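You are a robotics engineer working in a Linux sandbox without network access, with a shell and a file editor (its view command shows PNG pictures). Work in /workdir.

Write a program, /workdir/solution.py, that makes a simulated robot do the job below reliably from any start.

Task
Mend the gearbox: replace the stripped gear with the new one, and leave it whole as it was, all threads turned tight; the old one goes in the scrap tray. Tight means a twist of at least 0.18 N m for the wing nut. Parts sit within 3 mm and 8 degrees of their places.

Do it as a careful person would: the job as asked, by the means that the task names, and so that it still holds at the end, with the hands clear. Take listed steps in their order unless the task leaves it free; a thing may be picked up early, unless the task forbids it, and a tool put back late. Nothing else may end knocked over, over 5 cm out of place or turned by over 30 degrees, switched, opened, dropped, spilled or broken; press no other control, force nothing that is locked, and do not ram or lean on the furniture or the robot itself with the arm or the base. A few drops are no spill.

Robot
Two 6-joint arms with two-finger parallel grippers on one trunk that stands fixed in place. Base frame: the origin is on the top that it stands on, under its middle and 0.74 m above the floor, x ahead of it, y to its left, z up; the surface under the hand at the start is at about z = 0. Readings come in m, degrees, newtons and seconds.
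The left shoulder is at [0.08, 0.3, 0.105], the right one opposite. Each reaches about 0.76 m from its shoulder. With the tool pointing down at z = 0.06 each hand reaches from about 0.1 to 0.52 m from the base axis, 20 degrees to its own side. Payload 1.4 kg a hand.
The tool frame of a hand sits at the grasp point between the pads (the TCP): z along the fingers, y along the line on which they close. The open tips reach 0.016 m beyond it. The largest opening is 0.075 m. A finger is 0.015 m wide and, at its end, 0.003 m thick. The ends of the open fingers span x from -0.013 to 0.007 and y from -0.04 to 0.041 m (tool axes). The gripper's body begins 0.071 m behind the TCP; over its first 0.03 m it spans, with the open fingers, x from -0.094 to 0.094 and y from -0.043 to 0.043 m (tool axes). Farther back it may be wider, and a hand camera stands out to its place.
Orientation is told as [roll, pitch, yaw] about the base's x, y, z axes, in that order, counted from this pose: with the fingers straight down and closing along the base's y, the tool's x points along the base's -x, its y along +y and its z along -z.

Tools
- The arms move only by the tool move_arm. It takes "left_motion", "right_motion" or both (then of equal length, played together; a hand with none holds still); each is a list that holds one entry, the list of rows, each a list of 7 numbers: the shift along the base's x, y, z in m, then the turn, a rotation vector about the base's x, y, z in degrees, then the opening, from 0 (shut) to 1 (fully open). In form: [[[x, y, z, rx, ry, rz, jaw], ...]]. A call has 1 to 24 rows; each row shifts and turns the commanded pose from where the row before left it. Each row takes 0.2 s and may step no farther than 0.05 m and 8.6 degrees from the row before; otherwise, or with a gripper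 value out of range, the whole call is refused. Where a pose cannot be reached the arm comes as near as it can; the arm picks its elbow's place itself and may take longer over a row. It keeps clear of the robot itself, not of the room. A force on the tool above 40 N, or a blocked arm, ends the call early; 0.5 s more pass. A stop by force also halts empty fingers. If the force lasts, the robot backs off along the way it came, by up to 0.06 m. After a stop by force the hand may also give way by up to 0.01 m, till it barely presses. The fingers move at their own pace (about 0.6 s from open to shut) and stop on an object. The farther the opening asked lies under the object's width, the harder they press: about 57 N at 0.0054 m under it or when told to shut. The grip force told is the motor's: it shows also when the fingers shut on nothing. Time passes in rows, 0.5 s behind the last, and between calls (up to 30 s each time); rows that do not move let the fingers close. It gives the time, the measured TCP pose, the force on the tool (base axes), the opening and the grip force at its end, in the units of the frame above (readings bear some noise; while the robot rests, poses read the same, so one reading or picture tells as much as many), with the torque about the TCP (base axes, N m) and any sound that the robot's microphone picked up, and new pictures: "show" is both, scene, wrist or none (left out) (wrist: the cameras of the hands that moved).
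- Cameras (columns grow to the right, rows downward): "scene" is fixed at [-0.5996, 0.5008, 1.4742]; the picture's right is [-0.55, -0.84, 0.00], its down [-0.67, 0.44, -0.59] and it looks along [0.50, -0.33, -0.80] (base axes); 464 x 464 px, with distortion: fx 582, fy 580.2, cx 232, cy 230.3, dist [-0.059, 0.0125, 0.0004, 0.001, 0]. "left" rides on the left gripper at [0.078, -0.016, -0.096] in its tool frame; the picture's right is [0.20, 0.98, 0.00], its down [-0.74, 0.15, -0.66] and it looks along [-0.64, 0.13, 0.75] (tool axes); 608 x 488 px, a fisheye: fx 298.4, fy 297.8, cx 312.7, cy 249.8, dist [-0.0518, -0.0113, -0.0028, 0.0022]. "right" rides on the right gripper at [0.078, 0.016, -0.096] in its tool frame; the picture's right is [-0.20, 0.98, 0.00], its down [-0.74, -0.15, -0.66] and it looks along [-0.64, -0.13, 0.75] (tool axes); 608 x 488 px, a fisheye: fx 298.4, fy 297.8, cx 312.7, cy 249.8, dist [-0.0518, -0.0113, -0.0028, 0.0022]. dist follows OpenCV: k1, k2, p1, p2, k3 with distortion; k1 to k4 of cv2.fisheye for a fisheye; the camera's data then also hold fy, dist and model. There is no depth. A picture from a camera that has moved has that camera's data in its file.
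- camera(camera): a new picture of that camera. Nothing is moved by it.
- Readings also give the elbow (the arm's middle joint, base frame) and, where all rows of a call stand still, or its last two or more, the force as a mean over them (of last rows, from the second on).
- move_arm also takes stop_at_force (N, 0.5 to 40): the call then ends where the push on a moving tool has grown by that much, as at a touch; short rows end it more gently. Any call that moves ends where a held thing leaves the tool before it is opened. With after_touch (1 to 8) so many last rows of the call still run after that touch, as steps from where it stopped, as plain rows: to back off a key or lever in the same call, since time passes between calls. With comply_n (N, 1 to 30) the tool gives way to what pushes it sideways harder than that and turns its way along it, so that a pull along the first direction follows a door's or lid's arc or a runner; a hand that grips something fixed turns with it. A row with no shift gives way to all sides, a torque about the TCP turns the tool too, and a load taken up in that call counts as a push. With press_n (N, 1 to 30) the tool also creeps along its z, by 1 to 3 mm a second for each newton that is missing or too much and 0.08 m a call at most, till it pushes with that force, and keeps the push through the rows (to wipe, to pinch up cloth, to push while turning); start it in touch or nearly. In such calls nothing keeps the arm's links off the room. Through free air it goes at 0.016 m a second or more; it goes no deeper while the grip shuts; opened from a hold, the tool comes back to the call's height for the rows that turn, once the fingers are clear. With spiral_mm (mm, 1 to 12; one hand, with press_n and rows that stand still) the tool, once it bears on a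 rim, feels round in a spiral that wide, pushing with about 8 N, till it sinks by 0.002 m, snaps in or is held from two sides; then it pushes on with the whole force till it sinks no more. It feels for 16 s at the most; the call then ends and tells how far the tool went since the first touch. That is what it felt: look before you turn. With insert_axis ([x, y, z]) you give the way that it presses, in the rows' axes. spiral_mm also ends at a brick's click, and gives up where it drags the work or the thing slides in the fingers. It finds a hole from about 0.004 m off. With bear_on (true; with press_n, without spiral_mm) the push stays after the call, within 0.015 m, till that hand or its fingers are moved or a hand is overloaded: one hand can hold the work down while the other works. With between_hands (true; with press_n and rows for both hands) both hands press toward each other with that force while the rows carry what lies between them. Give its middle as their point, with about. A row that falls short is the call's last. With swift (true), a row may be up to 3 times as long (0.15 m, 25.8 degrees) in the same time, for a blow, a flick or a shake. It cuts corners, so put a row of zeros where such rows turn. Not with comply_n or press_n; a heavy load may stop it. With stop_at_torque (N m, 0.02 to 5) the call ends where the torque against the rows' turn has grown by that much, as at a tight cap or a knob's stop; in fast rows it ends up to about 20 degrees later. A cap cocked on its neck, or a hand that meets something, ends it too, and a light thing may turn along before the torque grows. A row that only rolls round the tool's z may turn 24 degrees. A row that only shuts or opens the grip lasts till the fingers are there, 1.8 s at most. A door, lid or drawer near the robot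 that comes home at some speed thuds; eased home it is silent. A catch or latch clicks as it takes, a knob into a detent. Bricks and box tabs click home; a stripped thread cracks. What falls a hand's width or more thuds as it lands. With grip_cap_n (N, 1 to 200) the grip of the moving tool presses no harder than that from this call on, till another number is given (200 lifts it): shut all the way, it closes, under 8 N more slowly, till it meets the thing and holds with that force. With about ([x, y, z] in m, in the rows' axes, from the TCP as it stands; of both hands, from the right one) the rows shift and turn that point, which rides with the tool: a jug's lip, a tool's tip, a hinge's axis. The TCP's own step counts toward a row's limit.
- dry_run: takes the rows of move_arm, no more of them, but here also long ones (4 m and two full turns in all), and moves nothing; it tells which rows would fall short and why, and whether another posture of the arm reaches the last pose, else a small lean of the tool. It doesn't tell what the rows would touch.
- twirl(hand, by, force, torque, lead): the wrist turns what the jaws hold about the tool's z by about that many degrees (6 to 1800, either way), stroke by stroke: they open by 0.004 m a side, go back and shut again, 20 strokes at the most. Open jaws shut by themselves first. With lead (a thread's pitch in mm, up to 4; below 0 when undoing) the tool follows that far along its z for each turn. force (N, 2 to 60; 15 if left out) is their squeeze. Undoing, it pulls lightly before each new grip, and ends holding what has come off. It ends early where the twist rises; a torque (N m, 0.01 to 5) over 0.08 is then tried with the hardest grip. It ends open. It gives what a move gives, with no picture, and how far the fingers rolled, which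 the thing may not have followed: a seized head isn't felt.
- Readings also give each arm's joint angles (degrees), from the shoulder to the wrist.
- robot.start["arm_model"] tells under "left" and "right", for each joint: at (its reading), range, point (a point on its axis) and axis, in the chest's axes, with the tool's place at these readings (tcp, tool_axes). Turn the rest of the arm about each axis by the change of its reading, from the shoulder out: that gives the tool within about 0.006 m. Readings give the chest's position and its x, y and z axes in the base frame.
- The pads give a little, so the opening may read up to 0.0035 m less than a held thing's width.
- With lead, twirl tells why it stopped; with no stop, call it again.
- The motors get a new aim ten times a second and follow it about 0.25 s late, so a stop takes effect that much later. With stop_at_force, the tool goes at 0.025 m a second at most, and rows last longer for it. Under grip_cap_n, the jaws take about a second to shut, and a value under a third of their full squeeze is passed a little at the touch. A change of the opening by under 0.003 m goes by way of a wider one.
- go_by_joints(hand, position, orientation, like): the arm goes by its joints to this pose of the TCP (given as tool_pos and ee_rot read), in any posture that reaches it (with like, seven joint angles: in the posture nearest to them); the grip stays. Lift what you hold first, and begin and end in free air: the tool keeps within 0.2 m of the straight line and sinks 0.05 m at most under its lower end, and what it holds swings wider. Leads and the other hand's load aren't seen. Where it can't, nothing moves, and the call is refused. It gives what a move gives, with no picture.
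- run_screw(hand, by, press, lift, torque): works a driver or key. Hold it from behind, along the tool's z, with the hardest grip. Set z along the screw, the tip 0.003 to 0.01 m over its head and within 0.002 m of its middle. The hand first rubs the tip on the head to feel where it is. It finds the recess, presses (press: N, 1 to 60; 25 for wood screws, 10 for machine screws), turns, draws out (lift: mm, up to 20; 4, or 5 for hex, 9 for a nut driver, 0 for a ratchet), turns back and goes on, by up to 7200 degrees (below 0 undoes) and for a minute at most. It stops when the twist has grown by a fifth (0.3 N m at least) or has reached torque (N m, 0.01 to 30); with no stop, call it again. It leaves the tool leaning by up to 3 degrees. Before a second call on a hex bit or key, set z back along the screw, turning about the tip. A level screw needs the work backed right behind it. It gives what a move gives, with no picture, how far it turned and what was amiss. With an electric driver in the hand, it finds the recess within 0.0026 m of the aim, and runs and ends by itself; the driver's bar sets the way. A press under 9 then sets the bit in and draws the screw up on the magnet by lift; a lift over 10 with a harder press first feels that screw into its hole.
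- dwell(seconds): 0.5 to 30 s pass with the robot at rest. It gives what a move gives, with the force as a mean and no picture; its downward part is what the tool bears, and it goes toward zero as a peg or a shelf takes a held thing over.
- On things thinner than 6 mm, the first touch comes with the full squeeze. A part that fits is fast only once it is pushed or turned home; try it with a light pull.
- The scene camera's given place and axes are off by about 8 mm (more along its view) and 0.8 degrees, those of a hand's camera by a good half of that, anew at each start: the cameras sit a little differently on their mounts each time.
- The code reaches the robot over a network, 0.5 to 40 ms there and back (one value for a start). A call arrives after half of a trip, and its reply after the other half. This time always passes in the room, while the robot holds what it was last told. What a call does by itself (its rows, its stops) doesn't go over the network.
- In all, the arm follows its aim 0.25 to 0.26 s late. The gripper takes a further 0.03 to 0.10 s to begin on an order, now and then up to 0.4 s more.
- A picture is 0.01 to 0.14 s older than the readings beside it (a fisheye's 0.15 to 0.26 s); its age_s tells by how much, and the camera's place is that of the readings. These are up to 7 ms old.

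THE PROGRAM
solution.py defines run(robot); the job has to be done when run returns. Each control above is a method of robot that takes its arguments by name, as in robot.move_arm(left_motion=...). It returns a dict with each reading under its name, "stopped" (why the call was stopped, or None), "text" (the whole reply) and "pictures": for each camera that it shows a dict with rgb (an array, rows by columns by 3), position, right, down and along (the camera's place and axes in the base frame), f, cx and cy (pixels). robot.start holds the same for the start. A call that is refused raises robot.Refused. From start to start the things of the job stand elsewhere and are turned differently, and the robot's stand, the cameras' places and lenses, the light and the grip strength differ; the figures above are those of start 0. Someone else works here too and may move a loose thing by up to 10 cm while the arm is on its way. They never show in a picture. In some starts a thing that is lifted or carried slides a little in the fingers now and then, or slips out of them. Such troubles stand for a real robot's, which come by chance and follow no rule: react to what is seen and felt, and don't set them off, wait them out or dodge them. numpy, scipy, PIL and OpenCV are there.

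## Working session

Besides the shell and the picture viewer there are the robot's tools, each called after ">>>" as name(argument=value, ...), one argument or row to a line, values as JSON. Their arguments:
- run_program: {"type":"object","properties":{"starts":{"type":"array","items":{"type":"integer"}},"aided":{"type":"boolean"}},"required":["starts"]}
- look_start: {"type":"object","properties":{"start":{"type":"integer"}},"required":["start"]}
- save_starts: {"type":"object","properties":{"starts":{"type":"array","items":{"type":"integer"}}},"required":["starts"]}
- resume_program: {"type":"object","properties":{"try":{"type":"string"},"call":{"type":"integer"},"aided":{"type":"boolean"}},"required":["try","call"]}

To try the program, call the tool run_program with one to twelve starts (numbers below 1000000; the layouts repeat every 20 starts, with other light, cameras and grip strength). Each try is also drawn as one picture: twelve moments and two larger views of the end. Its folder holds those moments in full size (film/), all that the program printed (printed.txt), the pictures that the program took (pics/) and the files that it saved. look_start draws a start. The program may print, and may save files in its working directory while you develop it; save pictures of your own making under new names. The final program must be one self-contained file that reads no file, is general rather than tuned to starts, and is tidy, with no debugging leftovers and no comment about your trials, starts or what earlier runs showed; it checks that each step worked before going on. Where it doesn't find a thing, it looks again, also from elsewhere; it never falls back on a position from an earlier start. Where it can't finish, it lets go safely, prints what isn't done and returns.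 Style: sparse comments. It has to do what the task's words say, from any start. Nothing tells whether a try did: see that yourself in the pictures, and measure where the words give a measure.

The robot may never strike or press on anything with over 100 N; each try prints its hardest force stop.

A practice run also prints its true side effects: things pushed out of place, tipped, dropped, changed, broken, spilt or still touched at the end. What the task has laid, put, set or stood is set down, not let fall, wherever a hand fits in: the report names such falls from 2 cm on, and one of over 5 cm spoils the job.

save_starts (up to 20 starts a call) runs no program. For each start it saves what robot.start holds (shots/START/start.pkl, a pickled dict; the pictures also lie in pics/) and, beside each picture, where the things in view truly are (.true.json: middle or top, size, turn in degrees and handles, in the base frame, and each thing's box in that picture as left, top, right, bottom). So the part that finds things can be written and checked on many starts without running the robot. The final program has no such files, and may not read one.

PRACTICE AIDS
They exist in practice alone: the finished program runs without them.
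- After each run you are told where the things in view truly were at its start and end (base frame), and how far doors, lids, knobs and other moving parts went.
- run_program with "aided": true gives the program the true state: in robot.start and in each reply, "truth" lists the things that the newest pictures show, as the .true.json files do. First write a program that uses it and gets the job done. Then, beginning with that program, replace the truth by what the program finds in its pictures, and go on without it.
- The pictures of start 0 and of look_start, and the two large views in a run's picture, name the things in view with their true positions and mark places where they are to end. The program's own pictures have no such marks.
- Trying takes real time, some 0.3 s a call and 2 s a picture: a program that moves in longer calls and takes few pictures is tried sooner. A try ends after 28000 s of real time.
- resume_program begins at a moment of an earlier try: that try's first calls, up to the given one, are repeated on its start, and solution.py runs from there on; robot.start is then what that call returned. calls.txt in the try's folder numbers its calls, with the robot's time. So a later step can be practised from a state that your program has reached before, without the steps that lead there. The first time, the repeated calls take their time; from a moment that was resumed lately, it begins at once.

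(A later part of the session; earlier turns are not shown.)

View /tmp/m0.png

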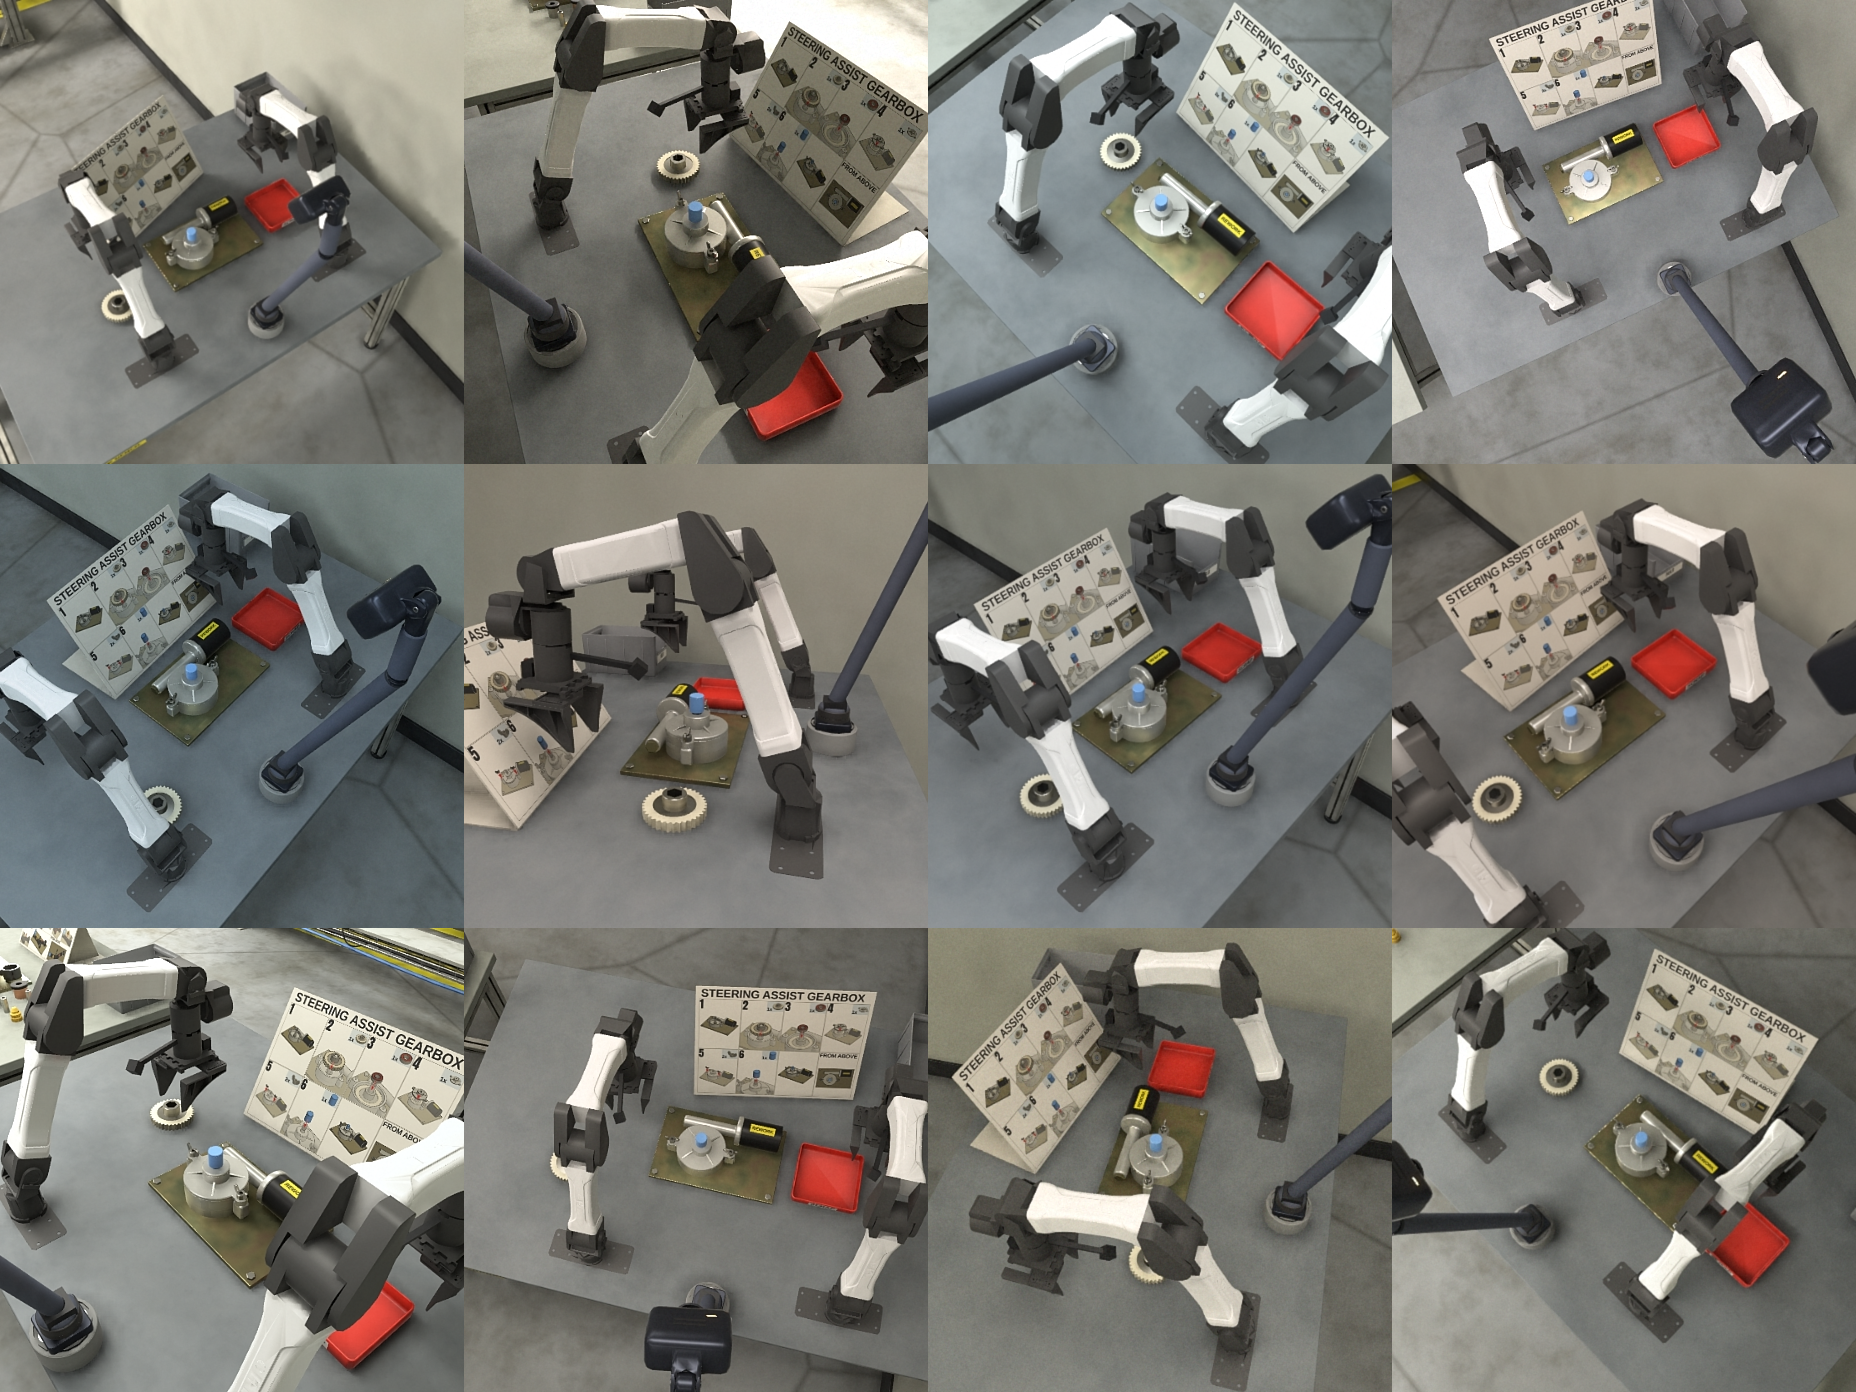

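View /tmp/m1.png

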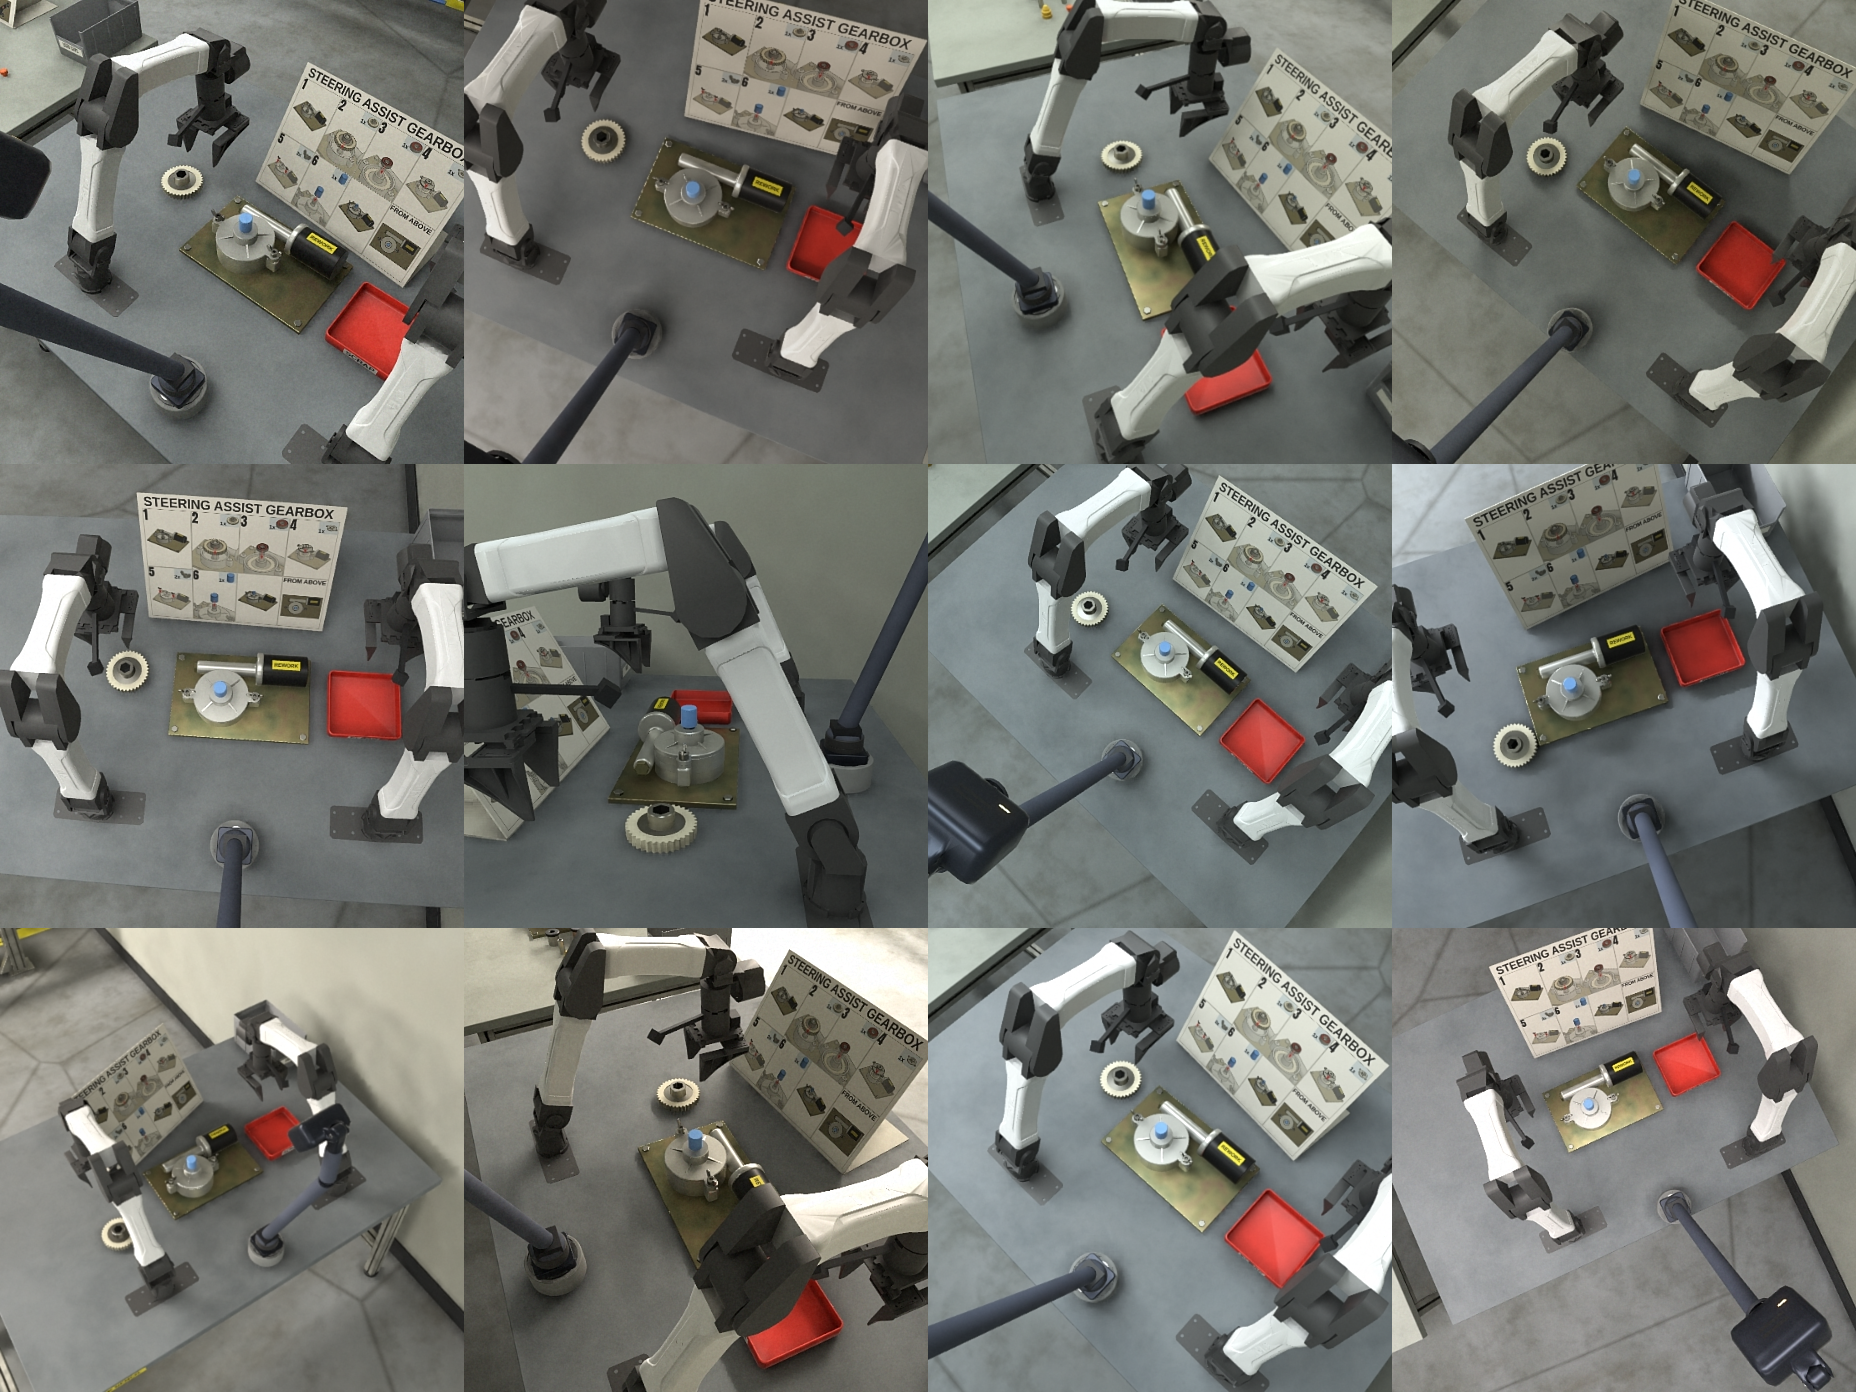

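```bash
cd /workdir; mkdir -p dev; cat > dev/lib0.py <<'E'
import numpy as np, cv2, pickle
from scipy.spatial.transform import Rotation as Rot
R0=np.diag([-1.,1,-1])
def rot(rpy): return Rot.from_euler('xyz',rpy,degrees=True).as_matrix()
class Arm:
    def __init__(s,robot,side):
        s.robot=robot; s.side=side; s.upd(robot.start); s.cp=s.p.copy(); s.cR=s.R.copy(); s.jaw=1.0
    def upd(s,r):
        s.r=r; s.p=np.array(r[s.side+'_tool_pos']); s.R=rot(r[s.side+'_ee_rot'])
    def go(s,p,rpy=None,jaw=None,step=0.04,show=None,**kw):
        R=s.cR if rpy is None else rot(rpy)
        if jaw is not None: s.jaw=jaw
        d=np.array(p)-s.cp; rv=Rot.from_matrix(R@s.cR.T).as_rotvec(degrees=True)
        n=int(max(1,np.ceil(np.linalg.norm(d)/step),np.ceil(np.linalg.norm(rv)/8)))
        rows=[[*map(float,d/n),*map(float,rv/n),s.jaw]]*n
        while rows:
            a=dict(kw); 
            if show and len(rows)<=24: a['show']=show
            r=s.robot.move_arm(**{s.side+'_motion':[rows[:24]]},**a); rows=rows[24:]
        s.cp=np.array(p,float); s.cR=R; s.upd(r)
        print('go',s.side,np.round(p,4),rpy,'->',s.p,r[s.side+'_ee_rot'],r[s.side+'_force'],r['stopped'],r['time_s'])
        return r
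E
cat dev/lib0.py > solution.py; cat >> solution.py <<'E'
def run(robot):
    print([k for k in dir(robot) if not k.startswith('_')])
    print(robot.start.get('truth'))
    L=Arm(robot,'left')
    r=L.go([0.40,0.29,0.25],[0,0,0])
    print(r['text']); print(r.keys())
    for p,rpy in [([0.46,0.14,0.30],[0,-55,0]),([0.46,0.04,0.30],[0,-55,0]),([0.46,-0.06,0.30],[0,-55,0]),
                  ([0.48,-0.06,0.22],[0,-55,0]),([0.48,0.04,0.22],[0,-55,0]),([0.48,0.14,0.22],[0,-55,0]),
                  ([0.36,0.05,0.2],[0,0,0]),([0.32,0.05,0.17],[0,0,0]),([0.32,0.05,0.17],[0,0,-45]),([0.32,0.123,0.13],[0,0,-45]),([0.32,0.123,0.13],[0,0,0]),([0.32,0.123,0.13],[0,0,-90])]:
        L.go(p,rpy)
        r=robot.camera(camera='left')
    print(r['text']); print(r.keys())
    robot.camera(camera='scene')
E
```

```text
(no output)
```

>>> run_program(
  starts=[16],
  aided=true,
)

```text
start 16: the program ran to its end; ended at 19 s after 26 calls; force stops 0; side effects: sd cover is still touched; sd cap is still touched; picture: runs/003_start16/film.png
truly, at the start (base frame, m): new gear middle [0.369, 0.275, 0.018], turned -149.0 degrees; gearbox cover middle [0.31, 0.05, 0.072], turned -90.0 degrees; wing nut middle [0.31, 0.123, 0.073], turned -90.0 degrees; wing nut middle [0.31, -0.023, 0.073], turned -90.0 degrees; spline cap middle [0.31, 0.05, 0.108], turned -90.0 degrees; scrap tray top [0.32, -0.27, 0.004], turned -90.0 degrees; scrap tray middle [0.32, -0.27, 0.015], turned -90.0 degrees; leaflet middle [0.604, 0.031, 0.133], turned -92.0 degrees; parts bin middle [0.665, -0.48, 0.063], turned -88.0 degrees
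truly, at the end (base frame, m): new gear middle [0.369, 0.275, 0.018], turned -149.0 degrees; gearbox cover middle [0.31, 0.05, 0.072], turned -90.0 degrees; wing nut middle [0.31, 0.123, 0.073], turned -90.0 degrees; spline cap middle [0.31, 0.05, 0.108], turned -92.0 degrees; scrap tray top [0.32, -0.27, 0.004], turned -90.0 degrees; scrap tray middle [0.32, -0.27, 0.015], turned -90.0 degrees; leaflet middle [0.604, 0.031, 0.133], turned -92.0 degrees; parts bin middle [0.665, -0.48, 0.063], turned -88.0 degrees
]
left_elbow: [0.193, 0.298, 0.344]
left hand out of reach, approached as far as the arm can: row 2 (row 2: joint 4 at its end (1 is at the shoulder); short by 0.032 m and 0.0 degrees)
right_tool_pos: [0.3983, -0.2948, 0.1251]
right_ee_rot: [0.6, 0.5, -0.2]
right_force: [-0.6, 0.2, -0.2]
right_moment: [-0.02, -0.01, 0.02]
right_width: 0.0751
right_grasp_force: 0.0
right_joint angles: [0.5, 25.3, 0.0, 73.6, 81.6, 89.4, 0.7]
right_elbow: [0.1931, -0.2992, 0.344]
left joints allow a turn about the tool's z of: [120.0, -120.0]
chest position: [0.0, -0.0, 0.1051]
chest axes: [[1.0, 0.0, 0.0], [0.0, 1.0, 0.0], [0.0, 0.0, 1.0]]
dict_keys(['stopped', 'text', 'time_s', 'left_tool_pos', 'left_ee_rot', 'left_force', 'left_moment', 'left_width', 'left_grasp_force', 'left_joint angles', 'left_elbow', 'left hand out of reach, approached as far as the arm can', 'right_tool_pos', 'right_ee_rot', 'right_force', 'right_moment', 'right_width', 'right_grasp_force', 'right_joint angles', 'right_elbow', "left joints allow a turn about the tool's z of", 'chest position', 'chest axes', 'truth', 'pictures'])
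go left [0.46 0.14 0.3 ] [0, -55, 0] -> [0.4506 0.1446 0.1915] [0.9, -50.6, -2.7] [4.1, -3.6, 1.7] None 2.9
go left [0.46 0.04 0.3 ] [0, -55, 0] -> [0.4567 0.0408 0.1999] [-1.8, -55.1, -0.6] [-2.3, 3.6, -3.9] None 4.0
go left [ 0.46 -0.06  0.3 ] [0, -55, 0] -> [ 0.4592 -0.0589  0.204 ] [-3.4, -55.5, 1.1] [-3.3, 4.9, -3.3] None 5.2
go left [ 0.48 -0.06  0.22] [0, -55, 0] -> [ 0.4696 -0.0532  0.1315] [0.2, -54.4, -0.1] [-0.1, -1.2, 2.0] None 6.3
go left [0.48 0.04 0.22] [0, -55, 0] -> [0.4787 0.0475 0.1176] [1.1, -54.1, 0.6] [3.2, -2.5, 1.0] None 7.5
go left [0.48 0.14 0.22] [0, -55, 0] -> [0.4808 0.1429 0.1213] [-1.0, -55.2, 2.6] [3.5, -1.7, 1.8] None 8.6
go left [0.36 0.05 0.2 ] [0, 0, 0] -> [0.3622 0.0573 0.1003] [-0.4, -1.4, -0.3] [-5.7, 5.6, -3.4] None 10.7
go left [0.32 0.05 0.17] [0, 0, 0] -> [0.3333 0.057  0.0797] [0.2, -2.3, -0.8] [5.7, -1.2, 6.1] None 11.6
go left [0.32 0.05 0.17] [0, 0, -45] -> [0.3204 0.0563 0.0806] [0.7, -1.3, -41.2] [-3.4, 4.1, -1.1] None 13.4
go left [0.32  0.123 0.13 ] [0, 0, -45] -> [0.3267 0.0698 0.0773] [-5.1, -12.8, -43.2] [-7.3, -11.6, 22.0] None 14.5
go left [0.32  0.123 0.13 ] [0, 0, 0] -> [0.3517 0.0686 0.0826] [-15.3, -10.2, -1.0] [0.8, -7.4, 21.4] None 16.4
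go left [0.32  0.123 0.13 ] [0, 0, -90] -> [0.3578 0.0356 0.0774] [9.9, -21.5, -88.2] [1.0, -16.4, 16.7] None 19.3
taken
dict_keys(['stopped', 'text', 'taken', 'truth', 'pictures'])
```

```bash
cd /workdir; ls -R runs/003_start16; head -c 3500 runs/003_start16/printed.txt; cat runs/003_start16/calls.txt | head -30
```

```text
runs/003_start16:
calls.txt
film
film.png
pics
printed.txt
solution.py

runs/003_start16/film:
00_0s.png
01_0s.png
02_5s.png
03_5s.png
04_11s.png
05_11s.png
06_16s.png
07_16s.png
08_19s.png
09_19s.png
10_19s.png
11_19s.png

runs/003_start16/pics:
000_left.json
000_left.png
000_right.json
000_right.png
000_scene.json
000_scene.png
003_left.json
003_left.png
005_left.json
005_left.png
008_left.json
008_left.png
010_left.json
010_left.png
012_left.json
012_left.png
014_left.json
014_left.png
017_left.json
017_left.png
019_left.json
019_left.png
021_left.json
021_left.png
023_left.json
023_left.png
026_left.json
026_left.png
028_left.json
028_left.png
029_scene.json
029_scene.png
['Refused', 'start']
[{'name': 'new gear', 'centre': [0.369, 0.275, 0.018], 'size': [0.1, 0.098, 0.036], 'yaw': -149.0, 'tilt': 0, 'foot_top_z': [0.0, 0.036]}, {'name': 'gearbox cover', 'centre': [0.31, 0.05, 0.072], 'size': [0.17, 0.122, 0.031], 'yaw': -90.0, 'tilt': 0, 'foot_top_z': [0.056, 0.087]}, {'name': 'wing nut', 'centre': [0.31, 0.123, 0.073], 'size': [0.038, 0.016, 0.02], 'yaw': -90.0, 'tilt': 0, 'foot_top_z': [0.063, 0.083]}, {'name': 'wing nut', 'centre': [0.31, -0.023, 0.073], 'size': [0.038, 0.016, 0.02], 'yaw': -90.0, 'tilt': 0, 'foot_top_z': [0.063, 0.083]}, {'name': 'spline cap', 'centre': [0.31, 0.05, 0.108], 'size': [0.027, 0.027, 0.032], 'yaw': -90.0, 'tilt': 0, 'foot_top_z': [0.092, 0.124]}, {'name': 'scrap tray', 'top': [0.32, -0.27, 0.004], 'size': [0.152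, 0.142], 'yaw': -90.0}, {'name': 'scrap tray', 'centre': [0.32, -0.27, 0.015], 'size': [0.16, 0.15, 0.03], 'yaw': -90.0, 'tilt': 0, 'foot_top_z': [0.0, 0.03]}, {'name': 'leaflet', 'centre': [0.604, 0.031, 0.133], 'size': [0.42, 0.193, 0.265], 'yaw': -92.0, 'tilt': 0, 'foot_top_z': [0.0, 0.265]}, {'name': 'parts bin', 'centre': [0.665, -0.48, 0.063], 'size': [0.15, 0.235, 0.125], 'yaw': -88.0, 'tilt': 0, 'foot_top_z': [0.0, 0.125], 'handles': [[0.551, -0.484, 0.065]]}]
go left [0.4  0.29 0.25] [0, 0, 0] -> [0.4002 0.2927 0.1537] [-0.7, -1.0, -0.1] [-5.9, 0.0, -2.4] None 1.0
time_s: 1.0
left_tool_pos: [0.4002, 0.2927, 0.1537]
left_ee_rot: [-0.7, -1.0, -0.1]
left_force: [-5.9, 0.0, -2.4]
left_moment: [-0.01, -0.07, -0.03]
left_width: 0.0751
left_grasp_force: 0.1
left_joint angles: [0.8, 25.3, 0.0, 66.9, 86.8, 89.3, 0.7]
left_elbow: [0.193, 0.298, 0.344]
left hand out of reach, approached as far as the arm can: row 2 (row 2: joint 4 at its end (1 is at the shoulder); short by 0.032 m and 0.0 degrees)
right_tool_pos: [0.3983, -0.2948, 0.1251]
right_ee_rot: [0.6, 0.5, -0.2]
right_force: [-0.6, 0.2, -0.2]
right_moment: [-0.02, -0.01, 0.02]
right_width: 0.0751
right_grasp_force: 0.0
right_joint angles: [0.5, 25.3, 0.0, 73.6, 81.6, 89.4, 0.7]
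right_elbow: [0.1931, -0.2992, 0.344]
left joints allow a turn about the tool's z of: [120.0, -120.0]
chest position: [0.0, -0.0, 0.1051]
chest axes: [[1.0, 0.0, 0.0], [0.0, 1.0, 0.0], [0.0, 0.0, 1.0]]
dict_keys(['stopped', 'text', 'time_s', 'left_tool_pos', 'left_ee_rot', 'left_force', 'left_moment', 'left_width', 'left_grasp_force', 'left_joint angles', 'left_elbow', 'left hand out of reach, approached as far as the arm can', 'right_tool_pos', 'right_ee_rot', 'right_force', 'right_moment', 'right_width', 'right_grasp_force', 'right_joint angles', 'right_elbow', "left joints allow a turn about the tool's z of", 'chest position', 'chest axes', 'truth', 'pictures'])
go left [0.46 0.14 0.3 ] [0, -55, 0] -> [0.4506 0.1446 0.1915] [0.9, -50.6, -2.7] [4.1, -3.6, 1.7] None 2.9
go left [0.46 0.04 0.3 ] [0, -55, 0] -> [0.4567 0.0408 0.1999] [-1.8, -55.1, -0.6] [-2.3, 3.6, -3.9] None 4.0
go left [ 0.46 -0.06  0.3 ] [0, -55, 0] -> [ 0.4592 -0.0589  0.204 ] [-3.4, -55.5, 1.1] [-3.3, 4.9, -3.3] None 5.2
go left [ 0.48 -0.06  0.22] [0, -55, 0] -> [ 0.4696 -0.0532  0.1315] [0.2, -54.4, -0.1] [-0.1, -1.2, 2.0] None 6.3
go left [0.48 0.04 0.22] [0, -55, 0] -> [0.4787 0.0475 0.1176] [1.1, -54.1, 0.6] [3.2, -2.5, 1.0] None 7.5
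go left [0.48 0.14 0.22] [0, -55, 0] -> [0.4808 0.1429 0.1213] [-1.0, -55.2, 2.6] [3.5, -1.7, 1.8] None 8.6
go left [0.36 0.05 0.2 ] [0, 0, 0] -> [0.3622 0.0573 0.1003] [-0.4, -1.4, -0.3] [-5.7, 5.6, -3.4] None 10.7
go left [0.1 1.0 s move_arm
2 2.9 s move_arm
3 2.9 s camera
4 4.0 s move_arm
5 4.0 s camera
6 5.2 s move_arm
7 5.2 s camera
8 6.3 s move_arm
9 6.3 s camera
10 7.5 s move_arm
11 7.5 s camera
12 8.6 s move_arm
13 8.6 s camera
14 10.7 s move_arm
15 10.7 s camera
16 11.6 s move_arm
17 11.6 s camera
18 13.4 s move_arm
19 13.4 s camera
20 14.5 s move_arm
21 14.5 s camera
22 16.4 s move_arm
23 16.4 s camera
24 19.3 s move_arm
25 19.3 s camera
26 19.3 s camera
```

View /workdir/runs/003_start16/film.png

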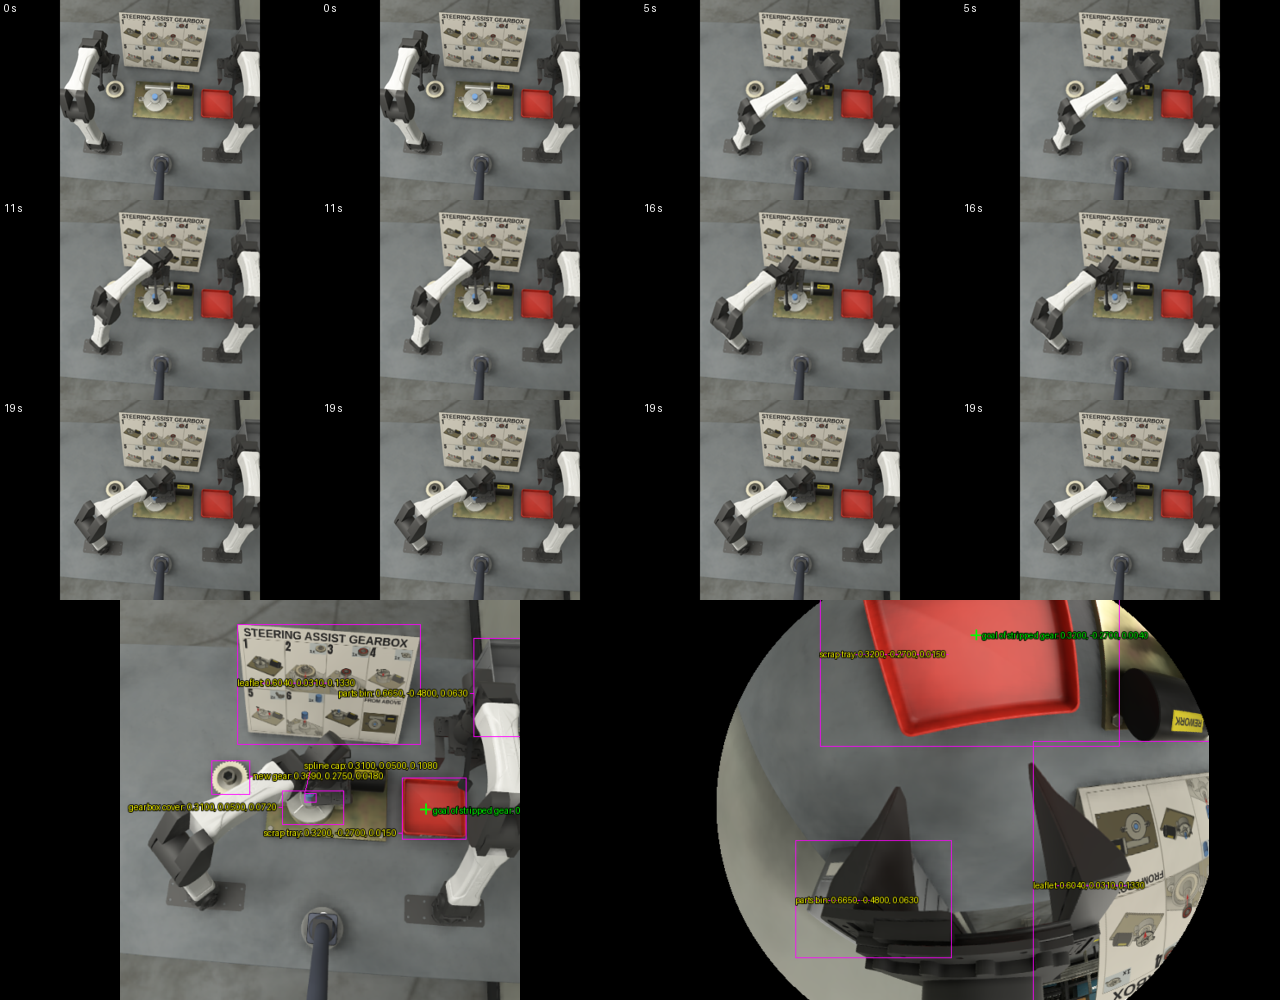

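```bash
cd /workdir; cat > dev/mont.py <<'E'
import sys,cv2,numpy as np,os
# mont.py out cols scale [rot] files...
out=sys.argv[1]; cols=int(sys.argv[2]); sc=float(sys.argv[3]); fs=sys.argv[4:]
flip=False
if fs[0]=='rot': flip=True; fs=fs[1:]
ims=[]
for f in fs:
    im=cv2.imread(f)
    if flip: im=im[::-1,::-1].copy()
    im=cv2.resize(im,None,fx=sc,fy=sc,interpolation=cv2.INTER_CUBIC if sc>1 else cv2.INTER_AREA)
    cv2.putText(im,os.path.basename(f),(3,14),0,0.5,(0,255,255),1)
    ims.append(im)
h=max(i.shape[0] for i in ims); w=max(i.shape[1] for i in ims)
rows=(len(ims)+cols-1)//cols
M=np.zeros((rows*h,cols*w,3),np.uint8)
for k,i in enumerate(ims): M[k//cols*h:k//cols*h+i.shape[0],k%cols*w:k%cols*w+i.shape[1]]=i
cv2.imwrite(out,M)
E
P=runs/003_start16/pics; python3 dev/mont.py /tmp/a.png 2 1.5 rot $P/003_left.png $P/005_left.png $P/008_left.png $P/012_left.png;  python3 dev/mont.py /tmp/b.png 2 1.2 $P/017_left.png $P/019_left.png $P/021_left.png $P/026_left.png
```

```text
(no output)
```

View /tmp/a.png

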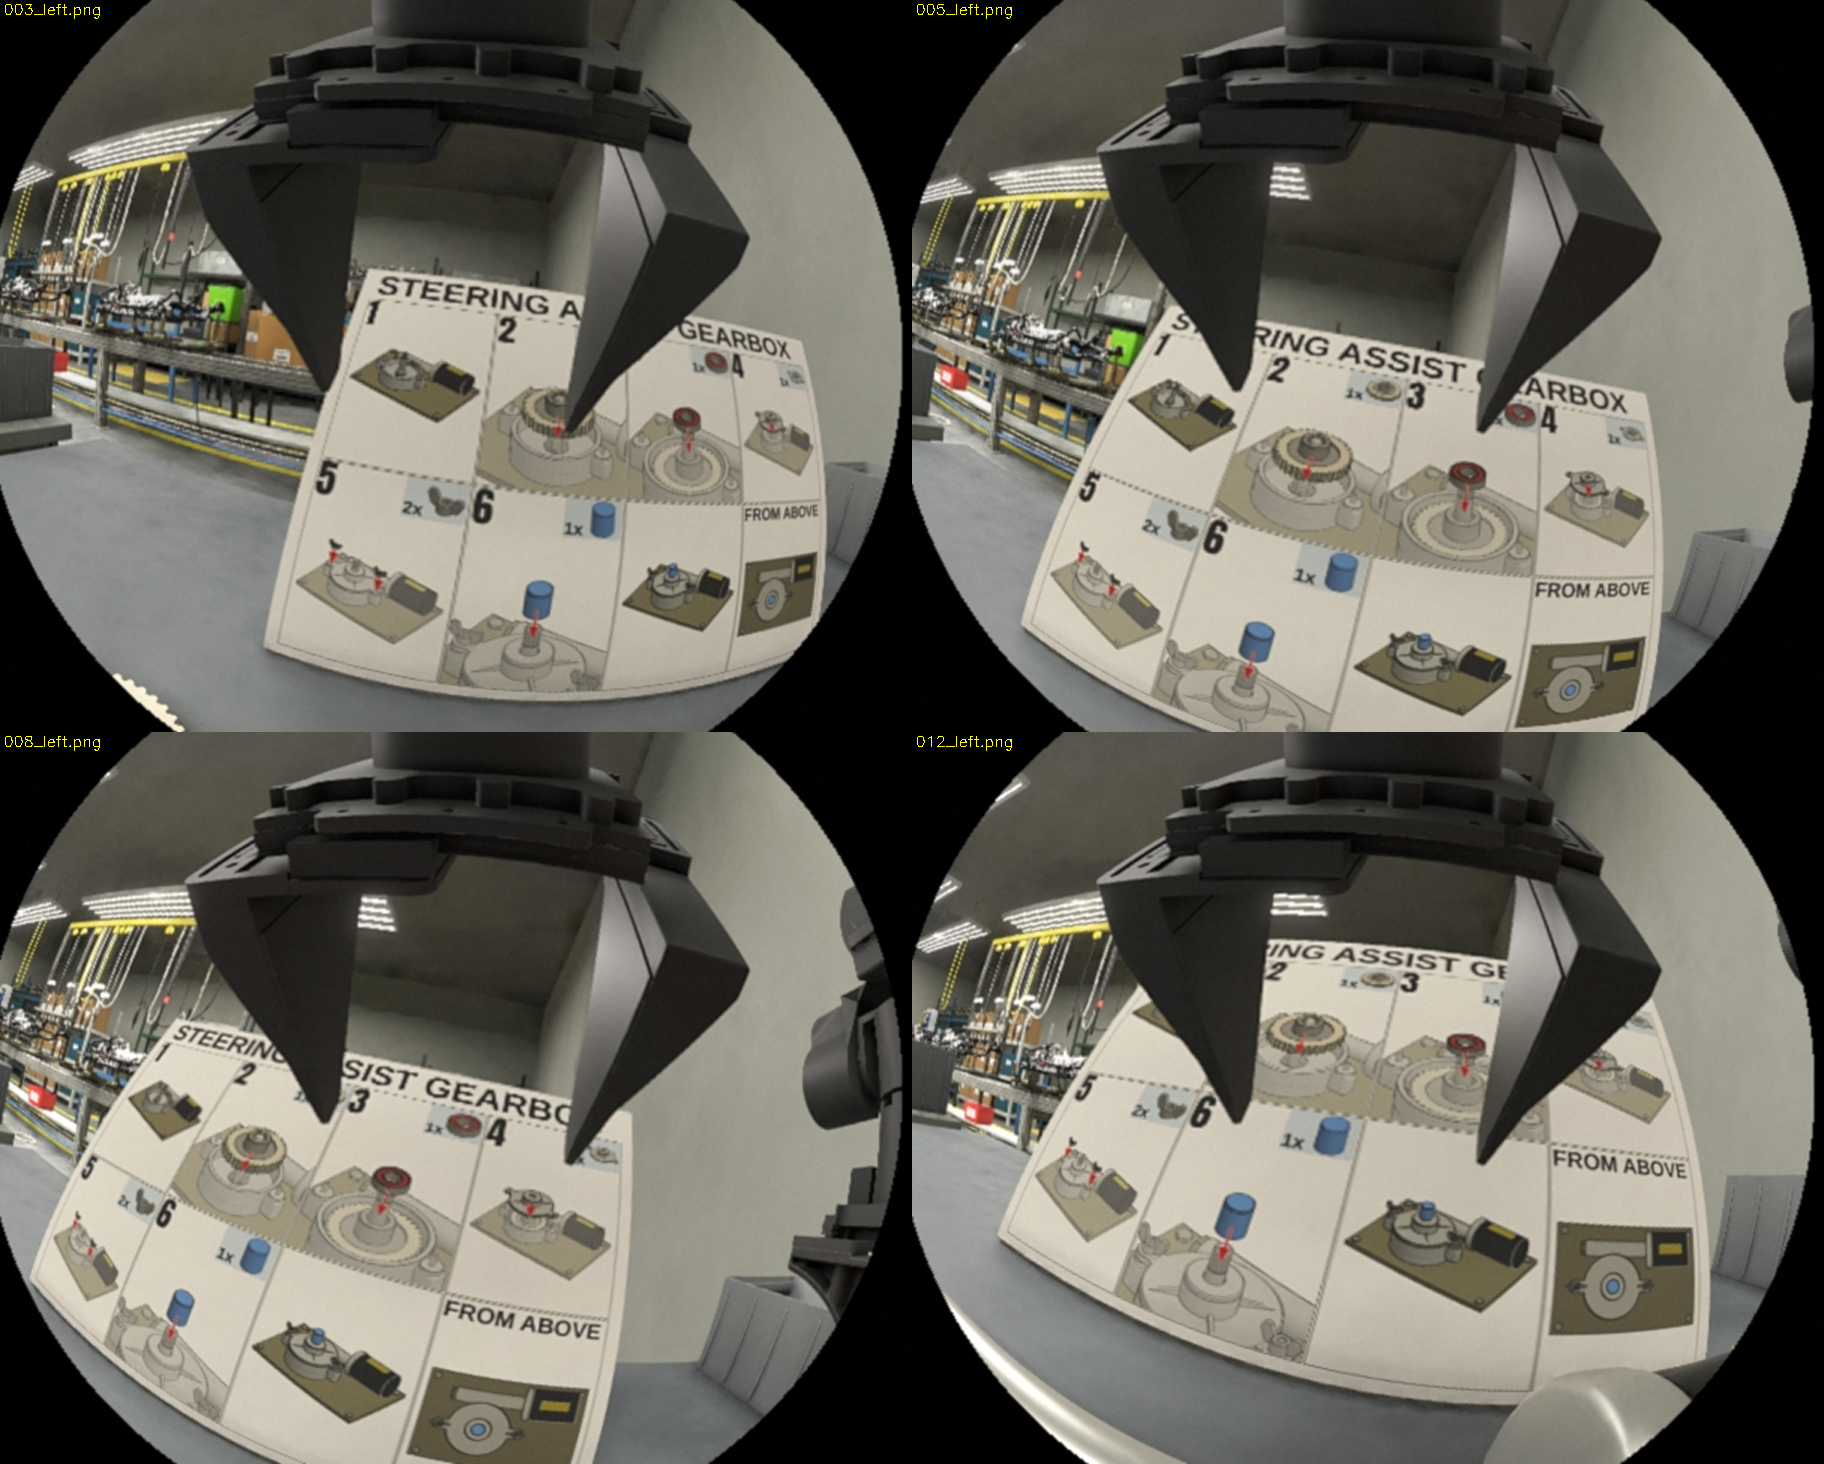

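View /tmp/b.png

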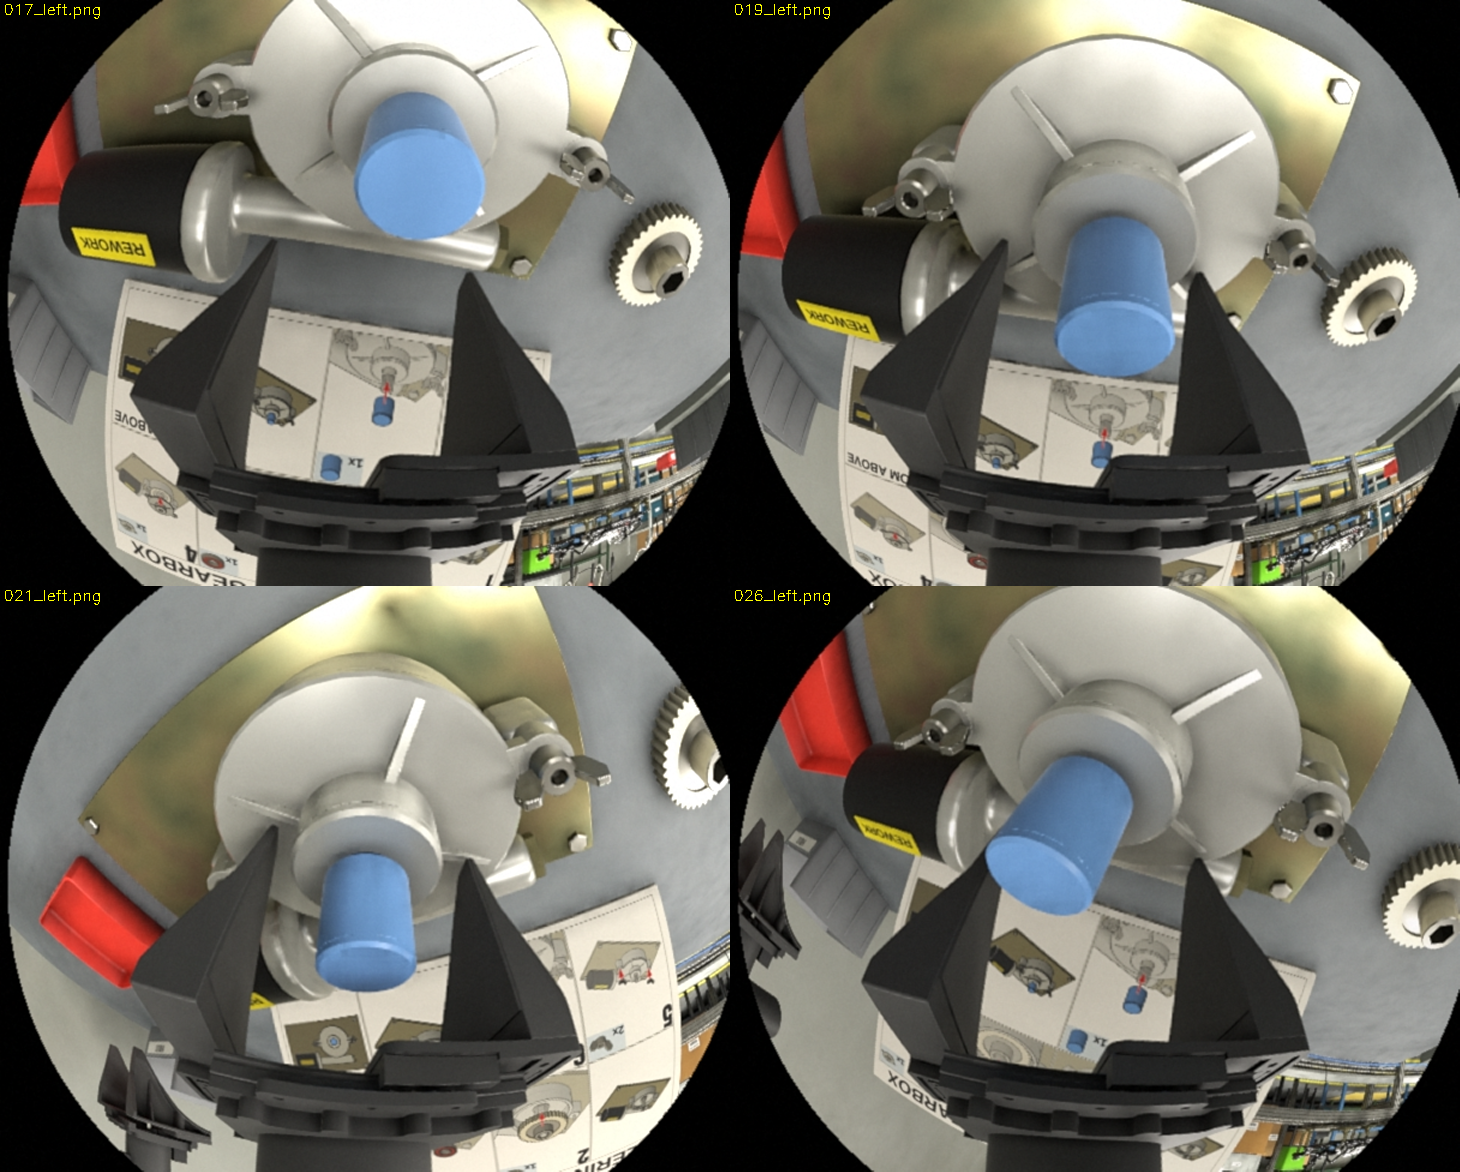

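```bash
cd /workdir; cat > dev/kin.py <<'E'
import numpy as np
from scipy.spatial.transform import Rotation as Rot
R0=np.diag([-1.,1,-1])
def rv2R(v):
    t=np.linalg.norm(v)
    if t<1e-12: return np.eye(3)
    k=np.asarray(v)/t; K=np.array([[0,-k[2],k[1]],[k[2],0,-k[0]],[-k[1],k[0],0]])
    return np.eye(3)+np.sin(t)*K+(1-np.cos(t))*K@K
def R2rv(R): return Rot.from_matrix(R).as_rotvec()
def rpy2R(rpy): return Rot.from_euler('xyz',rpy,degrees=True).as_matrix()@R0
USE=[0,1,3,4,5,6]
class Kin:
    def __init__(s,start,side):
        m=start['arm_model'][side]; c=np.array(start['chest position'])
        s.q0=np.radians(np.array(m['at'])[USE]); s.pt=np.array(m['point'])[USE]+c
        s.ax=np.array(m['axis'])[USE]; s.ax/=np.linalg.norm(s.ax,axis=1)[:,None]
        s.rng=np.radians(np.array(m['range'])[USE]); s.p0=np.array(m['tcp'])+c
        s.R0=Rot.from_matrix(np.array(m['tool_axes']).T).as_matrix()
    def fk(s,q,jac=False):
        R=np.eye(3); t=np.zeros(3); A=[];P=[]
        for i in range(6):
            a=R@s.ax[i]; p=R@s.pt[i]+t; A.append(a); P.append(p)
            D=rv2R(a*(q[i]-s.q0[i])); R=D@R; t=D@(t-p)+p
        p=R@s.p0+t; Rt=R@s.R0
        if not jac: return p,Rt
        A=np.array(A);P=np.array(P)
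        return p,Rt,np.vstack([np.cross(A,p-P).T,A.T])
    def ik(s,p,R,q):
        q=np.array(q,float)
        for i in range(60):
            pp,RR,J=s.fk(q,True); e=np.r_[p-pp,R2rv(R@RR.T)]
            if np.abs(e).max()<1e-6: break
            d=np.linalg.solve(J.T@J+1e-6*np.eye(6),J.T@e); q+=d*min(1,0.3/np.abs(d).max())
        return q,np.abs(e).max()<1e-4
E
cat > /tmp/t.py <<'E'
import sys,pickle; sys.path.insert(0,'dev')
from kin import *
st=pickle.load(open('shots/16/start.pkl','rb'))
K=Kin(st,'left')
print(K.fk(K.q0), rpy2R(st['left_ee_rot']))
print(K.fk(np.radians([0.8, 25.3, 66.9, 86.8, 89.3, 0.7])))
for tilt in [0,10,15,20,25,30,40]:
  o=[]
  for r in [0.12,0.16,0.2,0.25,0.28,0.32,0.36,0.4,0.44,0.48,0.52,0.56,0.6]:
    zs=[]
    q=K.q0
    for z in np.arange(0.0,0.4,0.005):
        q2,ok=K.ik(np.array([0.06+r,0.3,z]),rpy2R([0,-tilt,0]),q)
        if ok: q=q2
        if ok and (q>K.rng[:,0]).all() and (q<K.rng[:,1]).all(): zs.append(z)
    o.append(f'{r}:{min(zs):.2f}-{max(zs):.3f}' if zs else f'{r}:-')
  print(tilt,' '.join(o))
E
python3 /tmp/t.py
```

```text
(array([0.3965, 0.2944, 0.1175]), array([[-0.99997947, -0.00253383, -0.00588541],
       [-0.00246598,  0.99993075, -0.01150753],
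       [ 0.00591416, -0.01149278, -0.99991647]])) [[-0.99998477 -0.00180917 -0.00521424]
 [-0.0017453   0.99992374 -0.01222612]
 [ 0.00523596 -0.01221683 -0.99991166]]
(array([0.40011103, 0.29263189, 0.153317  ]), array([[-0.9998458 ,  0.00211336,  0.01743311],
       [ 0.00189547,  0.99992001, -0.01250533],
       [-0.01745815, -0.01247036, -0.99976983]]))
0 0.12:0.00-0.155 0.16:0.00-0.170 0.2:0.00-0.175 0.25:0.00-0.175 0.28:0.00-0.170 0.32:0.00-0.160 0.36:0.00-0.140 0.4:0.00-0.110 0.44:0.00-0.065 0.48:- 0.52:- 0.56:- 0.6:-
10 0.12:0.00-0.180 0.16:0.00-0.200 0.2:0.00-0.210 0.25:0.00-0.215 0.28:0.00-0.215 0.32:0.00-0.205 0.36:0.00-0.195 0.4:0.00-0.170 0.44:0.00-0.140 0.48:0.00-0.085 0.52:- 0.56:- 0.6:-
15 0.12:0.00-0.195 0.16:0.00-0.215 0.2:0.00-0.230 0.25:0.00-0.235 0.28:0.00-0.235 0.32:0.00-0.230 0.36:0.00-0.220 0.4:0.00-0.200 0.44:0.00-0.170 0.48:0.00-0.125 0.52:0.00-0.050 0.56:- 0.6:-
20 0.12:0.00-0.210 0.16:0.00-0.230 0.2:0.00-0.250 0.25:0.00-0.255 0.28:0.00-0.260 0.32:0.00-0.255 0.36:0.00-0.245 0.4:0.00-0.225 0.44:0.00-0.200 0.48:0.00-0.160 0.52:0.00-0.100 0.56:- 0.6:-
25 0.12:0.00-0.225 0.16:0.00-0.250 0.2:0.00-0.270 0.25:0.00-0.280 0.28:0.00-0.280 0.32:0.00-0.280 0.36:0.00-0.270 0.4:0.00-0.255 0.44:0.00-0.230 0.48:0.00-0.195 0.52:0.00-0.140 0.56:0.00-0.060 0.6:-
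30 0.12:0.00-0.240 0.16:0.00-0.270 0.2:0.00-0.290 0.25:0.00-0.300 0.28:0.00-0.305 0.32:0.00-0.305 0.36:0.00-0.295 0.4:0.00-0.280 0.44:0.00-0.260 0.48:0.00-0.225 0.52:0.00-0.175 0.56:0.00-0.110 0.6:0.00-0.010
40 0.12:0.00-0.285 0.16:0.00-0.315 0.2:0.00-0.335 0.25:0.00-0.350 0.28:0.00-0.350 0.32:0.00-0.350 0.36:0.00-0.345 0.4:0.00-0.330 0.44:0.00-0.310 0.48:0.00-0.280 0.52:0.00-0.240 0.56:0.00-0.190 0.6:0.00-0.125
```

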